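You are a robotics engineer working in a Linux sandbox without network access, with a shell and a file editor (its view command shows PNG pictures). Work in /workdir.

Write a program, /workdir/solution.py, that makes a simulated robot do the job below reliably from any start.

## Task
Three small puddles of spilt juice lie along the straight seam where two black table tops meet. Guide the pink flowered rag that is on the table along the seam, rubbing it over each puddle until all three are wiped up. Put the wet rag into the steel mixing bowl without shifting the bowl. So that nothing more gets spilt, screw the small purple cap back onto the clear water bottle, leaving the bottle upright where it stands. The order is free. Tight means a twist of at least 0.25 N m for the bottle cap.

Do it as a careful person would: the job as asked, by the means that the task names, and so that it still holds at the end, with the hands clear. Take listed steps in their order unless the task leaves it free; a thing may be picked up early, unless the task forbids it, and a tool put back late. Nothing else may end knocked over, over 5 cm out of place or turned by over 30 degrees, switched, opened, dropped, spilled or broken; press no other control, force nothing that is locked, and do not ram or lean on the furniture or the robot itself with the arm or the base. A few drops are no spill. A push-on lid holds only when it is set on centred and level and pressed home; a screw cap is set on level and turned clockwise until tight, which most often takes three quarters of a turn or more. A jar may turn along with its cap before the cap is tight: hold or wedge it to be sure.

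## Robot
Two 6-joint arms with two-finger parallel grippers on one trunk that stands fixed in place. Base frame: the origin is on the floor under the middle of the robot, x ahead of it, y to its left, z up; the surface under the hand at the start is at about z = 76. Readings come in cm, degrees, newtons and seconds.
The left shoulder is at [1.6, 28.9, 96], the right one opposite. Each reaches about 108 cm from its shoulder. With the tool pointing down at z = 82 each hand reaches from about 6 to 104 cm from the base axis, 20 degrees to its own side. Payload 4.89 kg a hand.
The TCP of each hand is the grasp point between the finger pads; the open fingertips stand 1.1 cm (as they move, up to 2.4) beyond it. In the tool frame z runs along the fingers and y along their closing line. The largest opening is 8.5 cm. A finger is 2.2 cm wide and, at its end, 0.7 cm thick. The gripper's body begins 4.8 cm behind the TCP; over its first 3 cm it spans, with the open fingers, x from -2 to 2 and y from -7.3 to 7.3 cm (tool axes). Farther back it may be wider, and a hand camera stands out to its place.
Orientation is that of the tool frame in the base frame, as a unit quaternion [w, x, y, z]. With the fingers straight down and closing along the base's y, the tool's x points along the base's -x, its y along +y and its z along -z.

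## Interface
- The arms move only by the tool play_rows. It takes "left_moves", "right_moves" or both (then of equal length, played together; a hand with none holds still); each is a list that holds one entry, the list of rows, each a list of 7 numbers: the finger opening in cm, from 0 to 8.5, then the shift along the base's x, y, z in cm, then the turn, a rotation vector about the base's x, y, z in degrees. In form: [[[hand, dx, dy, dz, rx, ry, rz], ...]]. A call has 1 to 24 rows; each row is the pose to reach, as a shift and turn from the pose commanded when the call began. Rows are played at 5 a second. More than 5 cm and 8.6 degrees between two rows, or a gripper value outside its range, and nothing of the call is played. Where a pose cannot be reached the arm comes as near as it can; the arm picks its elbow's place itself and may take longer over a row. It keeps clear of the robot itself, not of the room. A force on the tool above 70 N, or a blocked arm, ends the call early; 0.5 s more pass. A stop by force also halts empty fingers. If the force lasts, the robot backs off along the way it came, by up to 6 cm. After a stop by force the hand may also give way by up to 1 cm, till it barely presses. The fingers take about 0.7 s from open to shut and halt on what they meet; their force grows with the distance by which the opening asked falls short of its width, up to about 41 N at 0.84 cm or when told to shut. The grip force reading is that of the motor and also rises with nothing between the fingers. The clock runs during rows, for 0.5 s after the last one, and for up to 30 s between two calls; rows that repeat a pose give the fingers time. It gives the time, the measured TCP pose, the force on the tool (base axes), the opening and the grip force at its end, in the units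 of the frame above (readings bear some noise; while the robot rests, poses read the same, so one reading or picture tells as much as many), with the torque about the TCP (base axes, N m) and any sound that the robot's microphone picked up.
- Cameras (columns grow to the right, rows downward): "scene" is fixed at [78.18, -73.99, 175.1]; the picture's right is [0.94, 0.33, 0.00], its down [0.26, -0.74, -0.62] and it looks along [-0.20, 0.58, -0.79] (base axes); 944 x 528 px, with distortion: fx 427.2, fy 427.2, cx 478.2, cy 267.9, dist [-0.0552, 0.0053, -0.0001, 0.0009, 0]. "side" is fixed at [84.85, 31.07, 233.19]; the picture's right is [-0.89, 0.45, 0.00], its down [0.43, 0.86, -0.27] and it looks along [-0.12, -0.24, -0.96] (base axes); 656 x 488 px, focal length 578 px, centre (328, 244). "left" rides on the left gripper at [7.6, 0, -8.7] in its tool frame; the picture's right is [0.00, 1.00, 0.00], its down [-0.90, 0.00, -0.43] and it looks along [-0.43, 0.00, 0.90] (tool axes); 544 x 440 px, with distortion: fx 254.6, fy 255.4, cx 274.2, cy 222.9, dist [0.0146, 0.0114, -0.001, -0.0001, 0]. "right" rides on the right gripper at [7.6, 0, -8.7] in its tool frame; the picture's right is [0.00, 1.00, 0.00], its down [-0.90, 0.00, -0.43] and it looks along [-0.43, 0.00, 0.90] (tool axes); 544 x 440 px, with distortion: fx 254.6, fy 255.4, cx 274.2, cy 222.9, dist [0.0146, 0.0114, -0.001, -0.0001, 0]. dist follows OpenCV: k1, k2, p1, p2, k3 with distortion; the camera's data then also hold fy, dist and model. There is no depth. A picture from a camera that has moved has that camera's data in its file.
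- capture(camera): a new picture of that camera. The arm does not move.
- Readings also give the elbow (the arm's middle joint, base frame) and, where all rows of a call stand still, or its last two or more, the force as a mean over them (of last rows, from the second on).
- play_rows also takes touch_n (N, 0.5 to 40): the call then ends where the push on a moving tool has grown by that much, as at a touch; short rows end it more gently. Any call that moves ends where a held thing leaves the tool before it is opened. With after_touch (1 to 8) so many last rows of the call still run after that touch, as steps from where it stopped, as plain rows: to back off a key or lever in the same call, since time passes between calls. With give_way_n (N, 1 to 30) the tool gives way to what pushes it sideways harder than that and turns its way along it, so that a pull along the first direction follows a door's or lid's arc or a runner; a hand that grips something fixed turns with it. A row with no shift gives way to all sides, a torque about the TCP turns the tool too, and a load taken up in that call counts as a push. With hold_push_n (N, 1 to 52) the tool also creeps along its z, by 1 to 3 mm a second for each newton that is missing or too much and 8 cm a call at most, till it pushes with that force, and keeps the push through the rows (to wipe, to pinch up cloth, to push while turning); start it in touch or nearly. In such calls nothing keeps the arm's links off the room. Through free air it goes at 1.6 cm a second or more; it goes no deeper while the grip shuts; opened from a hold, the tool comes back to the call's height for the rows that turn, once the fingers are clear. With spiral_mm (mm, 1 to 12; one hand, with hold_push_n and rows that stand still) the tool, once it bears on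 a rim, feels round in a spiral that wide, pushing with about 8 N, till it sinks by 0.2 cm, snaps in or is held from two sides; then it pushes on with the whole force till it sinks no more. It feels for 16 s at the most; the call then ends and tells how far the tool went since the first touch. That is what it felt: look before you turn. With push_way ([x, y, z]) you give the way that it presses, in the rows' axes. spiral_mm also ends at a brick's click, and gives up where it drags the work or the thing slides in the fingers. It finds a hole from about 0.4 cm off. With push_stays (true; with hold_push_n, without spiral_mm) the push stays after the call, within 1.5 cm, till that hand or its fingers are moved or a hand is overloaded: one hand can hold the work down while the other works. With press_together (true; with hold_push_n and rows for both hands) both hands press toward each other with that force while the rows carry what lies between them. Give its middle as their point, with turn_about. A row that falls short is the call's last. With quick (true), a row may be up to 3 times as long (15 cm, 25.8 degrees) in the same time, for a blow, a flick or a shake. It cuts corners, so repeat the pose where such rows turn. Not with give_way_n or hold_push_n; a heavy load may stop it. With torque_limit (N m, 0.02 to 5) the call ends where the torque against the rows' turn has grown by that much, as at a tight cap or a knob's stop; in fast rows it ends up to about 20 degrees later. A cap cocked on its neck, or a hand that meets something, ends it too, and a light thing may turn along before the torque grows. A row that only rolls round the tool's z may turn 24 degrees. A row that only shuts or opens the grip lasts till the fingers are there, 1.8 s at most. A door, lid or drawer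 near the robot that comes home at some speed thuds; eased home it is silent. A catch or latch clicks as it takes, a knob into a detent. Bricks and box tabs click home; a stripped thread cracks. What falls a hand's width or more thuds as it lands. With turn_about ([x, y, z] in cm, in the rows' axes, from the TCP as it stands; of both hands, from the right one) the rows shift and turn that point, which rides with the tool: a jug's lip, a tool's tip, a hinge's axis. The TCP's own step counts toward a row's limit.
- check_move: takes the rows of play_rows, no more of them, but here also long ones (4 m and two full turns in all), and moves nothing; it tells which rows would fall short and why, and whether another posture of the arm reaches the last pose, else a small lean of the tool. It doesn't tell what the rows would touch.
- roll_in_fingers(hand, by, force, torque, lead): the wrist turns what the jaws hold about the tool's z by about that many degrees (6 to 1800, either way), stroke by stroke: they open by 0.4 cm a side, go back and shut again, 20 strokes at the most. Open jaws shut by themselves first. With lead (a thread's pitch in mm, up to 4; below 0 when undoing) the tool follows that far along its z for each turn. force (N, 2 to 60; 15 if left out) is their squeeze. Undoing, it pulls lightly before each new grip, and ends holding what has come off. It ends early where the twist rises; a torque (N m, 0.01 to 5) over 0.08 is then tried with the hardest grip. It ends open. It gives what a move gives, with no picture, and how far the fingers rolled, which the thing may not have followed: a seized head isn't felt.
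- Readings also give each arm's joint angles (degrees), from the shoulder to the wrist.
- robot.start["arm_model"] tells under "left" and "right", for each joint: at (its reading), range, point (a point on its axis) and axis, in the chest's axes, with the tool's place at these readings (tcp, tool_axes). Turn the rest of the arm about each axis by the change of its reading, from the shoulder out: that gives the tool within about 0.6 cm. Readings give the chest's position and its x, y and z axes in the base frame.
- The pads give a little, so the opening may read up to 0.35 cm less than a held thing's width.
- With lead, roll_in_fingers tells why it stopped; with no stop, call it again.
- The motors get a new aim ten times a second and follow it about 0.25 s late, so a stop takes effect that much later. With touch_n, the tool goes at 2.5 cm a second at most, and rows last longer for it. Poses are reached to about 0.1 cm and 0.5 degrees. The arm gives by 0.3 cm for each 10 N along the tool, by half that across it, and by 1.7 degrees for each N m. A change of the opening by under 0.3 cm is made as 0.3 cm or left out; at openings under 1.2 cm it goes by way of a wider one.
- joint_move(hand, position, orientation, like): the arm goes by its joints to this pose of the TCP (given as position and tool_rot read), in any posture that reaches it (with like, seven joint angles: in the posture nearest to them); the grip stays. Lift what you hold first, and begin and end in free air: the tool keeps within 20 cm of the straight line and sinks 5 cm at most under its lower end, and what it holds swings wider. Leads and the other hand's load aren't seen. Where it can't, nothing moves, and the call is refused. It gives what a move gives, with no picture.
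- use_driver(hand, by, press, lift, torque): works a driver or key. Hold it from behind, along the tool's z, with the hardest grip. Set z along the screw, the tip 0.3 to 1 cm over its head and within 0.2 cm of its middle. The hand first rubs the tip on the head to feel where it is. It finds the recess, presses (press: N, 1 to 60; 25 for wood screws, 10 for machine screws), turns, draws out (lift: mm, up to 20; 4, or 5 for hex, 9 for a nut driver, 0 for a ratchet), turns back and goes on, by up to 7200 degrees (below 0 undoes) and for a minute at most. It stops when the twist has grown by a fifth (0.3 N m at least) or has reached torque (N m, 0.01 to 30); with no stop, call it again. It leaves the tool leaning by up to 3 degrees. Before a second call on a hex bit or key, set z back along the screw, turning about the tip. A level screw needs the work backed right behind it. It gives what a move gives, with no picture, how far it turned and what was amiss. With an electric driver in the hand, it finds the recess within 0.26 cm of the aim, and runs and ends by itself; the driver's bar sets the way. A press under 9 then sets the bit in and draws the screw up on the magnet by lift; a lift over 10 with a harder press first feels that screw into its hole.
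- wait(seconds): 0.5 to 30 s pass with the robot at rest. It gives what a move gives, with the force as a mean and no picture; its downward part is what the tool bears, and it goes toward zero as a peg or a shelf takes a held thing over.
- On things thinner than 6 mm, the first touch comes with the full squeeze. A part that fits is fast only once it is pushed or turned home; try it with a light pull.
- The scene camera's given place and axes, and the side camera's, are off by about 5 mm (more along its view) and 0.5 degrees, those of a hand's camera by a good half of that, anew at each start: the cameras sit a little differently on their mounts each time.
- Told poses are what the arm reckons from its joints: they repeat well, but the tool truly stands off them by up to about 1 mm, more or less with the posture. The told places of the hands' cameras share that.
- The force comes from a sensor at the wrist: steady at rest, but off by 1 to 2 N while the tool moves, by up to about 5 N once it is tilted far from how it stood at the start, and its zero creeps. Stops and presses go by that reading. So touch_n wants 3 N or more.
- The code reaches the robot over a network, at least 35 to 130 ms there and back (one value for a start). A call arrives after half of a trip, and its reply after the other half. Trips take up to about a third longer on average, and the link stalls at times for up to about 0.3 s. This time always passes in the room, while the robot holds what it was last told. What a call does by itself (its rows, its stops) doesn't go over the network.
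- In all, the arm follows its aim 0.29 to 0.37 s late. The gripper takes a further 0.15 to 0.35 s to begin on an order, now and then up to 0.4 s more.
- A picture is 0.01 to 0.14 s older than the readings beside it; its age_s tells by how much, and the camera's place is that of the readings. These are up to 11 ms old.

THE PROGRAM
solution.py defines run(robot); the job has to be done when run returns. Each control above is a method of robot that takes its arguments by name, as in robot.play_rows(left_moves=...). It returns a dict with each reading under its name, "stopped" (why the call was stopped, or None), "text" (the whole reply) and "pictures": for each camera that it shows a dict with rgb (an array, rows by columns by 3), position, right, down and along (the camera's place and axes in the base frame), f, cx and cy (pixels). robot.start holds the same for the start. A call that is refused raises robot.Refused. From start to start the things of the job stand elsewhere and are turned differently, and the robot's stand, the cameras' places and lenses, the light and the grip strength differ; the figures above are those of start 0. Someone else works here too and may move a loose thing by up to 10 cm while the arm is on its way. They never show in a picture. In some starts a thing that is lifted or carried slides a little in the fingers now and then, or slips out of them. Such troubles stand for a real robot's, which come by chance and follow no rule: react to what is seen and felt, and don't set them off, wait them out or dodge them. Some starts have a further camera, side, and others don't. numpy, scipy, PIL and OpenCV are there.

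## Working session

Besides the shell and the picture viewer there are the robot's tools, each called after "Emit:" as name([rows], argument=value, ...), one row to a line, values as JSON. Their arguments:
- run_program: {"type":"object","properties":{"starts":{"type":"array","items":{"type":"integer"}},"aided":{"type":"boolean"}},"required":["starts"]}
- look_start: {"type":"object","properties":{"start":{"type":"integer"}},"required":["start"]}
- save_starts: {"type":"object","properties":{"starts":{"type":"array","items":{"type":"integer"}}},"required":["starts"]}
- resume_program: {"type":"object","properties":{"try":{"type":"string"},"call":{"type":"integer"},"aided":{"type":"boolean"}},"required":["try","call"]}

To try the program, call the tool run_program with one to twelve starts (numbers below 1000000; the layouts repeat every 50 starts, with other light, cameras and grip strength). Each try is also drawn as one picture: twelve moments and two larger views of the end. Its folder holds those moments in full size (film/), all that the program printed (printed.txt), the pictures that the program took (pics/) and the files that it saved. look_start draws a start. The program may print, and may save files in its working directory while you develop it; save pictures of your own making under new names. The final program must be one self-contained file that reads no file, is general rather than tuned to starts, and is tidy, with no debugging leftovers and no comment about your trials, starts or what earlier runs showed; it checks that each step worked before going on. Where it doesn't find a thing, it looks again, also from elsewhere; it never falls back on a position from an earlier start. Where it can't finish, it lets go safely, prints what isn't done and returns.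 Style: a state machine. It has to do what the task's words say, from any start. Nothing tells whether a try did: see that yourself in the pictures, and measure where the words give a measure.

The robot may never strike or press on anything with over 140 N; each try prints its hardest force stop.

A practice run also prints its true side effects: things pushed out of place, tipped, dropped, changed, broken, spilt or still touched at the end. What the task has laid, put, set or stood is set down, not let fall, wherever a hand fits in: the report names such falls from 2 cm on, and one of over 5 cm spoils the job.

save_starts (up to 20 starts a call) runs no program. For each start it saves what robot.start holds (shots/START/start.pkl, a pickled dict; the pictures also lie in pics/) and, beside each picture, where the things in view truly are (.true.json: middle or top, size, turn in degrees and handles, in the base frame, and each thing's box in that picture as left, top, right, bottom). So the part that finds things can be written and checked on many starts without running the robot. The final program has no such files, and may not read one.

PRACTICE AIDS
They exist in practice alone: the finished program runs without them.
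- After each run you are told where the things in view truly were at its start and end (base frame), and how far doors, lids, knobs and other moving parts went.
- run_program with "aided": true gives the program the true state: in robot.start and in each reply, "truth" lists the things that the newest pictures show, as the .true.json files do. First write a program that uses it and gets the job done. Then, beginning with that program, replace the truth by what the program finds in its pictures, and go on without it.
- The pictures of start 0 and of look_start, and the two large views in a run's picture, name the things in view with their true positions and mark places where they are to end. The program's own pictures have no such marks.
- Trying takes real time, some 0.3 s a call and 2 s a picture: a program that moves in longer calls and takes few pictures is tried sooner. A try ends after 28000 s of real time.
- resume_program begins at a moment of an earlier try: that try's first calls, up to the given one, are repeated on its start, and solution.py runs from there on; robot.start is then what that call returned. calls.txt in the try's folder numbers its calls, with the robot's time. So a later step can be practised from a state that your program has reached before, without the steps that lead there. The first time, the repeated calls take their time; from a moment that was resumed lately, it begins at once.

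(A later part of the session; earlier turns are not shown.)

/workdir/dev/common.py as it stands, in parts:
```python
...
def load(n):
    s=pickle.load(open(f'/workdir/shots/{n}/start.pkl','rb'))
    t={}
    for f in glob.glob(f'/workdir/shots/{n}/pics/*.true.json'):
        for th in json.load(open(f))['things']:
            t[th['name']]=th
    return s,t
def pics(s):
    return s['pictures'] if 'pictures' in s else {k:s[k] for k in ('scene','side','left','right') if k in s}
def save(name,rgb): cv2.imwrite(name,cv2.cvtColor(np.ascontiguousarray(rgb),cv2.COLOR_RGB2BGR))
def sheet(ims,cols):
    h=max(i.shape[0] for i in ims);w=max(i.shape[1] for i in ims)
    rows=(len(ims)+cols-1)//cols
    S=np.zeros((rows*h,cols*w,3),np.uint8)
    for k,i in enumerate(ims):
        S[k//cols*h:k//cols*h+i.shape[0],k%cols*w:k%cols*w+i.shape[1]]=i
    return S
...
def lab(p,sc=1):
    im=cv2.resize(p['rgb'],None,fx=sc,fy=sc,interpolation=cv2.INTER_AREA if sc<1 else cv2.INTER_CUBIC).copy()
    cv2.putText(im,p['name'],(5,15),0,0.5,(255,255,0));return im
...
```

```bash
cd /workdir; ls; ls dev runs; cat dev/common.py; cat dev/kin.py; cat dev/explib.py
```

```text
dev
pics
runs
shots
solution.py
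start0
dev:
a.png
b.png
common.py
e1.py
e2.py
e3.py
e4.py
e5.py
e6.py
explib.py
kin.py
sheet_left.png
sheet_right.png
sheet_scene.png
sheet_side.png
st.py

runs:
004_start1
005_start1
006_start1
007_start1
008_start1
009_start1
010_start1
011_start1
import pickle, json, glob, numpy as np, cv2, os
def load(n):
    s=pickle.load(open(f'/workdir/shots/{n}/start.pkl','rb'))
    t={}
    for f in glob.glob(f'/workdir/shots/{n}/pics/*.true.json'):
        for th in json.load(open(f))['things']:
            t[th['name']]=th
    return s,t
def pics(s):
    return s['pictures'] if 'pictures' in s else {k:s[k] for k in ('scene','side','left','right') if k in s}
def save(name,rgb): cv2.imwrite(name,cv2.cvtColor(np.ascontiguousarray(rgb),cv2.COLOR_RGB2BGR))
def sheet(ims,cols):
    h=max(i.shape[0] for i in ims);w=max(i.shape[1] for i in ims)
    rows=(len(ims)+cols-1)//cols
    S=np.zeros((rows*h,cols*w,3),np.uint8)
    for k,i in enumerate(ims):
        S[k//cols*h:k//cols*h+i.shape[0],k%cols*w:k%cols*w+i.shape[1]]=i
    return S
def proj(p,X):
    X=np.atleast_2d(np.asarray(X,float))-p['position']
    z=X@p['along'];x=X@p['right']/z;y=X@p['down']/z
    d=p.get('dist')
    if d is not None:
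        k1,k2,p1,p2,k3=d;r2=x*x+y*y;g=1+k1*r2+k2*r2**2+k3*r2**3
        x,y=x*g+2*p1*x*y+p2*(r2+2*x*x),y*g+p1*(r2+2*y*y)+2*p2*x*y
    return np.stack([p['f']*x+p['cx'],p.get('fy',p['f'])*y+p['cy']],1)
def ray(p,uv):
    uv=np.atleast_2d(np.asarray(uv,float))
    K=np.array([[p['f'],0,p['cx']],[0,p.get('fy',p['f']),p['cy']],[0,0,1]])
    d=np.array(p.get('dist',np.zeros(5)),float)
    n=cv2.undistortPoints(uv.reshape(-1,1,2),K,d).reshape(-1,2)
    r=n[:,:1]*np.array(p['right'])+n[:,1:]*np.array(p['down'])+np.array(p['along'])
    return r/np.linalg.norm(r,axis=1,keepdims=True)
def onz(p,uv,z):
    r=ray(p,uv);return p['position']+r*((z-p['position'][2])/r[:,2])[:,None]
def crop(p,X,half,sc):
    u,v=proj(p,X)[0]
    M=np.array([[sc,0,-sc*(u-half)],[0,sc,-sc*(v-half)]])
    return cv2.warpAffine(p['rgb'],M,(int(2*half*sc),int(2*half*sc)),flags=cv2.INTER_CUBIC)
def tri(obs):
    A=np.zeros((3,3));b=np.zeros(3)
    for o,r in obs:
        M=np.eye(3)-np.outer(r,r);A+=M;b+=M@o
    return np.linalg.solve(A,b)
def loadpic(path):
    p=json.load(open(path[:-4]+'.json'))
    for k in('position','right','down','along'):p[k]=np.array(p[k],float)
    p['rgb']=cv2.cvtColor(cv2.imread(path),cv2.COLOR_BGR2RGB);p['name']=os.path.basename(path)[:-4];return p
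def runpics(run,cam='*'):
    return [loadpic(f) for f in sorted(glob.glob(f'/workdir/runs/{run}/pics/*_{cam}.png'))]
def lab(p,sc=1):
    im=cv2.resize(p['rgb'],None,fx=sc,fy=sc,interpolation=cv2.INTER_AREA if sc<1 else cv2.INTER_CUBIC).copy()
    cv2.putText(im,p['name'],(5,15),0,0.5,(255,255,0));return im
def ortho(p,x0,x1,y0,y1,res,z=76.):
    xs=np.arange(x0,x1,res);ys=np.arange(y0,y1,res)
    G=np.stack(np.meshgrid(xs,ys[::-1]),-1).reshape(-1,2)
    uv=proj(p,np.c_[G,np.full(len(G),z)]).reshape(len(ys),len(xs),2).astype(np.float32)
    return cv2.remap(p['rgb'],uv[...,0],uv[...,1],cv2.INTER_CUBIC)
import numpy as np
from scipy.spatial.transform import Rotation as Rot
def rotv(v): return Rot.from_rotvec(np.radians(v)).as_matrix()
DOWN=np.diag([-1.,1.,-1.])
class Model:
    def __init__(s,start,hand):
        m=start['arm_model'][hand]
        A=np.array(start['chest axes'],float).T;c=np.array(start['chest position'],float)
        k=[i for i,a in enumerate(m['axis']) if np.linalg.norm(a)>.5]
        s.k=k
        s.at=np.array(m['at'])[k];s.rng=np.array(m['range'])[k]
        s.pt=np.array(m['point'])[k]@A.T+c;s.ax=np.array(m['axis'])[k]@A.T
        s.ax/=np.linalg.norm(s.ax,axis=1,keepdims=True)
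        s.tcp=A@m['tcp']+c;s.R=A@np.array(m['tool_axes']).T
    def fk(s,q):
        R=np.eye(3);t=np.zeros(3);P=[];A=[]
        Rs=Rot.from_rotvec(s.ax*np.radians(q-s.at)[:,None]).as_matrix()
        for i in range(6):
            P.append(R@s.pt[i]+t);A.append(R@s.ax[i])
            t=t+R@(s.pt[i]-Rs[i]@s.pt[i]);R=R@Rs[i]
        return R@s.tcp+t,R@s.R,np.array(P),np.array(A)
    def ik(s,p,R,q):
        q=np.array(q,float)
        for it in range(60):
            p0,R0,P,A=s.fk(q)
            e=np.r_[p-p0,30*Rot.from_matrix(R@R0.T).as_rotvec()]
            if np.linalg.norm(e)<.01: break
            J=np.r_[np.cross(A,p0-P).T,30*A.T]
            d=np.degrees(np.linalg.solve(J.T@J+1.0*np.eye(6),J.T@e))
            q=np.clip(q+d*min(1,20/np.abs(d).max()),s.rng[:,0],s.rng[:,1])
        return q,np.linalg.norm(e)
    def balls(s,q):
        p,R,P,A=s.fk(q);out=[]
        def seg(a,b,r):
            n=int(np.linalg.norm(b-a)/2)+2
            out.append(np.c_[np.linspace(a,b,n),np.full(n,r)])
        side=P[4]-P[3];side/=np.linalg.norm(side)
        seg(P[1],P[2]+13.1*side,5);seg(P[2]+2*side,P[2]+14*side,5.5);seg(P[2],P[3],3.8)
        seg(P[3]-2*side,P[4],4);w=p-24.2*R[:,2];seg(P[4],w,4);seg(w-2*R[:,2],p-10*R[:,2],4)
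        return np.vstack(out)
def cyl(B,c,r,top):
    dr=np.linalg.norm(B[:,:2]-c[:2],axis=1)-r;dz=B[:,2]-top
    return (np.hypot(np.maximum(dr,0),np.maximum(dz,0))+np.minimum(np.maximum(dr,dz),0)-B[:,3]).min()
import numpy as np, cv2, time, pickle
np.set_printoptions(suppress=True)
from scipy.spatial.transform import Rotation as Rot
def rotv(v): return Rot.from_rotvec(np.radians(v)).as_matrix()
DOWN=np.diag([-1.,1.,-1.])
def yawR(a): return rotv([0,0,a])@DOWN
class X:
    def __init__(s,robot):
        s.r=robot;s.last=robot.start;s.w={h:min(8.5,robot.start[h+'_width']) for h in('left','right')}
    def pose(s,h):
        q=s.last[h+'_tool_rot']
        return np.array(s.last[h+'_position'],float),Rot.from_quat([q[1],q[2],q[3],q[0]]).as_matrix()
    def show(s,h,tag=''):
        l=s.last;p,R=s.pose(h)
        print(tag,'t',l['time_s'],h,p,'rv',np.round(Rot.from_matrix(R@DOWN.T).as_rotvec(degrees=True),1),'F',l[h+'_contact_force'],'T',l[h+'_ft_torque'],'w',l[h+'_width'],'g',l[h+'_grip_force'],'stop',l['stopped'],[ (k,v) for k,v in l.items() if 'sound' in k])
    def rows(s,h,rows,**k):
        s.last=s.r.play_rows(**{h+'_moves':[[[float(x) for x in r] for r in rows]]},**k);return s.last
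    def go(s,h,p,R=None,w=None,step=4.5,**k):
        if w is not None: s.w[h]=w
        p0,R0=s.pose(h);R=R0 if R is None else R
        d=np.array(p,float)-p0;rv=Rot.from_matrix(R@R0.T).as_rotvec(degrees=True)
        n=int(max(np.linalg.norm(d)/step,np.linalg.norm(rv)/8))+1
        done=0
        while done<n:
            m=min(24,n-done)
            s.rows(h,[[s.w[h],*(d*(i+1)/n),*(rv*(i+1)/n)] for i in range(m)],**k);done+=m
            if s.last['stopped']: break
        s.show(h,'go')
    def grip(s,h,w,n=4,**k):
        s.w[h]=w;s.rows(h,[[w,0,0,0,0,0,0]]*n,**k);s.show(h,'grip')
    def cap(s,c):
        r=s.r.capture(camera=c);return r['pictures'][c]
```

View /workdir/start0/pics/000_scene.png

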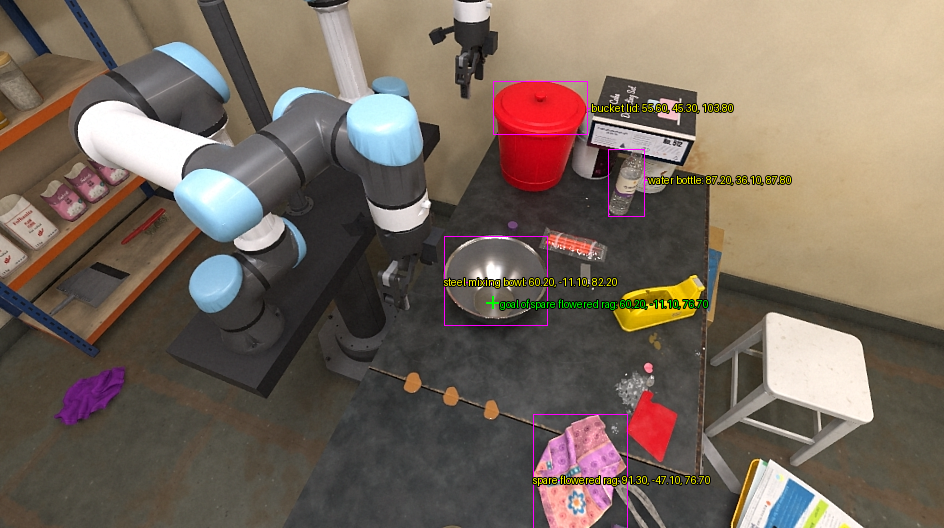

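View /workdir/start0/pics/000_side.png

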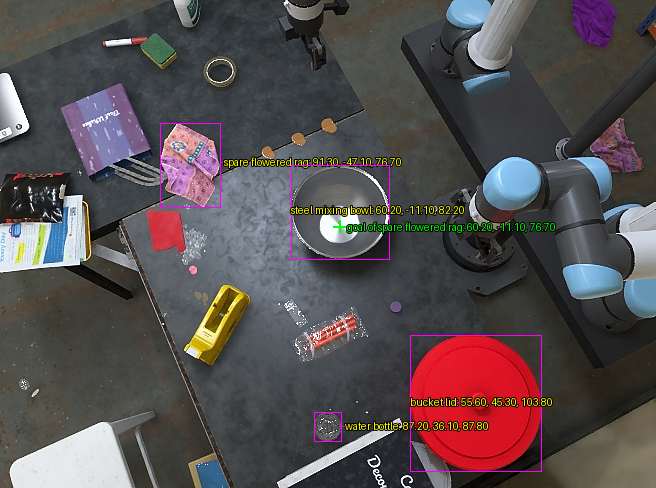

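```bash
cd /workdir/dev; cat > v1.py <<'E'
from common import *
for cam,sc,cols in (('scene',0.5,4),('left',0.6,5),('right',0.6,5),('side',0.55,5)):
    ims=[]
    for n in range(0,20):
        s,t=load(n);p=dict(pics(s)[cam]);p['name']=str(n);ims.append(lab(p,sc))
    save(f'sheet_{cam}.png',sheet(ims,cols))
for n in range(50):
    s,t=load(n)
    print(n,{k[:12]:np.round(v.get('middle',v.get('top',[0]))[:3],1).tolist() for k,v in t.items()}, np.round(s['left_position']),np.round(s['right_position']),np.round(pics(s)['scene']['position']))
E
python3 v1.py; cat ../shots/3/pics/*scene.true.json | head -60
```

```text
0 {'spare flower': [0], 'steel mixing': [0], 'water bottle': [0], 'bucket lid': [0]} [ 45.  15. 123.] [ 55. -39. 120.] [ 78. -74. 175.]
1 {'spare flower': [0], 'steel mixing': [0], 'water bottle': [0], 'bucket lid': [0], 'bottle cap': [0], 'red bucket': [0], 'birthday can': [0]} [ 53.  18. 114.] [ 50. -24. 116.] [133. -26. 168.]
2 {'spare flower': [0], 'steel mixing': [0], 'water bottle': [0], 'bucket lid': [0], 'bottle cap': [0]} [ 52.  22. 121.] [ 50. -26. 120.] [ 81. -78. 164.]
3 {'spare flower': [0], 'steel mixing': [0], 'water bottle': [0], 'bucket lid': [0], 'bottle cap': [0], 'red bucket': [0], 'birthday can': [0]} [ 54.  16. 115.] [ 60. -45. 115.] [132. -24. 213.]
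4 {'spare flower': [0], 'steel mixing': [0], 'water bottle': [0], 'bucket lid': [0], 'bottle cap': [0]} [ 54.  16. 117.] [ 49. -28. 121.] [159. -27. 192.]
5 {'spare flower': [0], 'steel mixing': [0], 'water bottle': [0], 'bucket lid': [0]} [ 46.  11. 120.] [ 61. -36. 117.] [132. -92. 173.]
6 {'spare flower': [0], 'steel mixing': [0], 'water bottle': [0], 'bucket lid': [0], 'bottle cap': [0]} [ 53.  17. 117.] [ 50. -25. 114.] [ 98. -58. 179.]
7 {'spare flower': [0], 'steel mixing': [0], 'water bottle': [0], 'bucket lid': [0]} [ 51.  24. 123.] [ 45. -16. 121.] [109. -65. 157.]
8 {'spare flower': [0], 'steel mixing': [0], 'water bottle': [0], 'bucket lid': [0], 'bottle cap': [0], 'red bucket': [0]} [ 50.  26. 115.] [ 49. -27. 114.] [112.  52. 181.]
9 {'spare flower': [0], 'steel mixing': [0], 'water bottle': [0], 'bottle cap': [0], 'bucket lid': [0]} [ 53.  17. 115.] [ 58. -29. 116.] [120. -74. 199.]
10 {'spare flower': [0], 'steel mixing': [0], 'water bottle': [0], 'bucket lid': [0]} [ 46.  12. 121.] [ 54. -29. 121.] [103. -67. 173.]
11 {'spare flower': [0], 'steel mixing': [0], 'water bottle': [0], 'bucket lid': [0], 'bottle cap': [0]} [ 46.  11. 119.] [ 58. -43. 118.] [ 88.  51. 184.]
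12 {'spare flower': [0], 'steel mixing': [0], 'water bottle': [0], 'bucket lid': [0], 'bottle cap': [0], 'red bucket': [0]} [ 53.  19. 115.] [ 48. -29. 118.] [ 91. -78. 212.]
13 {'spare flower': [0], 'steel mixing': [0], 'water bottle': [0], 'bucket lid': [0]} [ 43.  19. 123.] [ 47. -30. 123.] [ 86. -75. 167.]
14 {'spare flower': [0], 'steel mixing': [0], 'water bottle': [0], 'bucket lid': [0], 'bottle cap': [0], 'red bucket': [0], 'birthday can': [0]} [ 54.  16. 115.] [ 49. -38. 121.] [119.  21. 178.]
15 {'spare flower': [0], 'steel mixing': [0], 'water bottle': [0], 'bucket lid': [0], 'bottle cap': [0], 'red bucket': [0]} [ 51.  23. 113.] [ 57. -31. 114.] [  99. -108.  179.]
16 {'spare flower': [0], 'steel mixing': [0], 'water bottle': [0], 'bucket lid': [0], 'bottle cap': [0], 'red bucket': [0]} [ 53.  18. 117.] [ 51. -22. 121.] [ 79. -74. 170.]
17 {'spare flower': [0], 'steel mixing': [0], 'water bottle': [0], 'bucket lid': [0], 'bottle cap': [0]} [ 55.  13. 116.] [ 49. -28. 123.] [109. -66. 165.]
18 {'spare flower': [0], 'steel mixing': [0], 'water bottle': [0], 'bucket lid': [0], 'bottle cap': [0], 'red bucket': [0]} [ 51.  24. 116.] [ 45. -16. 122.] [124. -10. 180.]
19 {'spare flower': [0], 'steel mixing': [0], 'water bottle': [0], 'bucket lid': [0], 'bottle cap': [0]} [ 52.  21. 117.] [ 51. -23. 115.] [126. -38. 166.]
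20 {'spare flower': [0], 'steel mixing': [0], 'water bottle': [0], 'bucket lid': [0], 'bottle cap': [0]} [ 46.  10. 117.] [ 50. -36. 113.] [ 97. -73. 165.]
21 {'spare flower': [0], 'steel mixing': [0], 'water bottle': [0], 'bucket lid': [0], 'bottle cap': [0], 'red bucket': [0]} [ 52.  22. 114.] [ 47. -30. 122.] [135.  47. 161.]
22 {'spare flower': [0], 'steel mixing': [0], 'water bottle': [0], 'bucket lid': [0], 'bottle cap': [0]} [ 53.  18. 119.] [ 51. -23. 123.] [ 99. -49. 180.]
23 {'spare flower': [0], 'steel mixing': [0], 'water bottle': [0], 'bucket lid': [0], 'bottle cap': [0], 'red bucket': [0]} [ 52.  21. 120.] [ 50. -26. 123.] [101. -63. 214.]
24 {'spare flower': [0], 'steel mixing': [0], 'water bottle': [0], 'bucket lid': [0], 'bottle cap': [0], 'birthday can': [0], 'red bucket': [0]} [ 55.  12. 113.] [ 49. -27. 123.] [113. -65. 165.]
25 {'spare flower': [0], 'steel mixing': [0], 'water bottle': [0], 'bucket lid': [0], 'bottle cap': [0], 'red bucket': [0]} [ 54.  14. 116.] [ 49. -35. 113.] [122.  26. 182.]
26 {'spare flower': [0], 'steel mixing': [0], 'water bottle': [0], 'bucket lid': [0], 'bottle cap': [0], 'red bucket': [0], 'birthday can': [0]} [ 54.  13. 114.] [ 62. -36. 113.] [ 84.  55. 184.]
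27 {'spare flower': [0], 'steel mixing': [0], 'water bottle': [0]} [ 46.  13. 123.] [ 49. -27. 122.] [117.  -7. 185.]
28 {'spare flower': [0], 'steel mixing': [0], 'water bottle': [0], 'bucket lid': [0], 'bottle cap': [0]} [ 53.  17. 117.] [ 50. -24. 121.] [ 91. -65. 177.]
29 {'spare flower': [0], 'steel mixing': [0], 'water bottle': [0], 'bottle cap': [0], 'bucket lid': [0], 'birthday can': [0]} [ 58.  19. 114.] [ 45. -15. 122.] [113. -32. 181.]
30 {'spare flower': [0], 'steel mixing': [0], 'water bottle': [0], 'bucket lid': [0], 'bottle cap': [0], 'red bucket': [0]} [ 53.  19. 113.] [ 54. -34. 115.] [108. -60. 172.]
31 {'spare flower': [0], 'steel mixing': [0], 'water bottle': [0], 'bucket lid': [0], 'bottle cap': [0], 'red bucket': [0]} [ 55.  11. 114.] [ 62. -32. 115.] [116.  30. 184.]
32 {'spare flower': [0], 'steel mixing': [0], 'water bottle': [0], 'bucket lid': [0], 'bottle cap': [0]} [ 54.  16. 118.] [ 44. -18. 122.] [105.  41. 185.]
33 {'spare flower': [0], 'steel mixing': [0], 'water bottle': [0], 'bucket lid': [0]} [ 44.  17. 121.] [ 56. -33. 119.] [ 82. -61. 179.]
34 {'spare flower': [0], 'steel mixing': [0], 'water bottle': [0], 'bucket lid': [0], 'bottle cap': [0], 'red bucket': [0]} [ 53.  17. 113.] [ 52. -33. 122.] [127.  -4. 183.]
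35 {'spare flower': [0], 'steel mixing': [0], 'water bottle': [0], 'bucket lid': [0], 'bottle cap': [0], 'red bucket': [0]} [ 54.  16. 115.] [ 56. -30. 118.] [ 88.  59. 181.]
36 {'spare flower': [0], 'steel mixing': [0], 'water bottle': [0], 'bucket lid': [0], 'bottle cap': [0], 'birthday can': [0], 'red bucket': [0]} [ 55.  11. 114.] [ 46. -32. 123.] [140. -45. 150.]
37 {'spare flower': [0], 'steel mixing': [0], 'water bottle': [0], 'bucket lid': [0], 'bottle cap': [0], 'red bucket': [0]} [ 54.  16. 114.] [ 44. -19. 123.] [  97. -115.  169.]
38 {'spare flower': [0], 'steel mixing': [0], 'water bottle': [0], 'bucket lid': [0]} [ 51.  23. 122.] [ 51. -23. 120.] [  87. -106.  177.]
39 {'spare flower': [0], 'steel mixing': [0], 'water bottle': [0], 'bucket lid': [0], 'bottle cap': [0], 'birthday can': [0]} [ 57.  19. 116.] [ 53. -17. 117.] [124. -57. 151.]
40 {'spare flower': [0], 'steel mixing': [0], 'water bottle': [0], 'bottle cap': [0], 'bucket lid': [0]} [ 53.  18. 114.] [ 52. -21. 120.] [146.  -9. 161.]
41 {'spare flower': [0], 'steel mixing': [0], 'water bottle': [0], 'bucket lid': [0]} [ 45.  16. 122.] [ 58. -43. 116.] [125. -14. 184.]
42 {'spare flower': [0], 'steel mixing': [0], 'water bottle': [0], 'bucket lid': [0], 'bottle cap': [0], 'red bucket': [0]} [ 52.  20. 118.] [ 47. -30. 123.] [142. -29. 155.]
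43 {'spare flower': [0], 'steel mixing': [0], 'water bottle': [0], 'bucket lid': [0], 'bottle cap': [0]} [ 51.  24. 119.] [ 55. -26. 117.] [ 93.  62. 184.]
44 {'spare flower': [0], 'steel mixing': [0], 'water bottle': [0], 'bucket lid': [0], 'bottle cap': [0]} [ 46.  12. 120.] [ 46. -32. 123.] [126. -19. 173.]
45 {'spare flower': [0], 'steel mixing': [0], 'water bottle': [0], 'bucket lid': [0]} [ 46.  11. 121.] [ 51. -23. 114.] [ 91. -74. 164.]
46 {'spare flower': [0], 'steel mixing': [0], 'water bottle': [0], 'bucket lid': [0], 'bottle cap': [0]} [ 54.  16. 118.] [ 52. -20. 119.] [118. -33. 177.]
47 {'spare flower': [0], 'steel mixing': [0], 'water bottle': [0], 'bucket lid': [0], 'bottle cap': [0], 'red bucket': [0], 'birthday can': [0]} [ 51.  23. 113.] [ 43. -19. 123.] [ 94. -42. 186.]
48 {'spare flower': [0], 'steel mixing': [0], 'water bottle': [0], 'bucket lid': [0], 'bottle cap': [0]} [ 53.  18. 118.] [ 48. -30. 119.] [132.  -6. 179.]
49 {'spare flower': [0], 'steel mixing': [0], 'water bottle': [0], 'bottle cap': [0], 'bucket lid': [0], 'birthday can': [0]} [ 53.  18. 114.] [ 61. -25. 113.] [139.  39. 157.]
{"time_s": 0.0, "things": [{"name": "spare flowered rag", "centre": [86.3, -47.1, 76.7], "corners": [[76.8, -50.2, 76.8], [84.2, -60.9, 76.2], [95.2, -42.8, 77.4], [87.7, -32.9, 76.1]], "top_z": 79.1, "own_corners": [[87.7, -32.9, 76.1], [80.5, -47.9, 76.2], [84.2, -60.9, 76.2], [89.5, -45.6, 78.5]], "lies_open": 0.41, "box": [232, 409, 369, 493]}, {"name": "steel mixing bowl", "centre": [54.4, -11.8, 82.2], "size": [26.0, 25.6, 12.5], "yaw": 122.0, "tilt": 0, "foot_top_z": [76.0, 88.5], "box": [358, 202, 477, 308]}, {"name": "water bottle", "centre": [82.2, 36.1, 87.8], "size": [6.1, 5.9, 23.5], "yaw": 38.0, "tilt": 0, "foot_top_z": [76.0, 99.5], "box": [645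, 264, 693, 330]}, {"name": "bucket lid", "centre": [50.6, 45.3, 103.8], "size": [28.6, 28.6, 4.3], "yaw": 90.0, "tilt": 0, "foot_top_z": [101.6, 105.9], "handles": [[50.6, 45.3, 105.4]], "box": [593, 85, 725, 185]}, {"name": "bottle cap", "centre": [52.0, 17.0, 76.7], "size": [3.1, 3.0, 1.4], "yaw": 90.0, "tilt": 0, "foot_top_z": [76.0, 77.4], "box": [526, 228, 538, 242]}, {"name": "red bucket", "centre": [50.6, 45.3, 88.8], "size": [26.8, 26.1, 25.5], "yaw": 90.0, "tilt": 0, "foot_top_z": [76.0, 101.5], "box": [592, 136, 712, 237]}, {"name": "birthday candle pack", "centre": [71.7, 15.8, 76.9], "size": [8.2, 19.6, 1.8], "yaw": 90.0, "tilt": 0, "foot_top_z": [76.0, 77.7], "box": [526, 267, 586, 345]}]}
```

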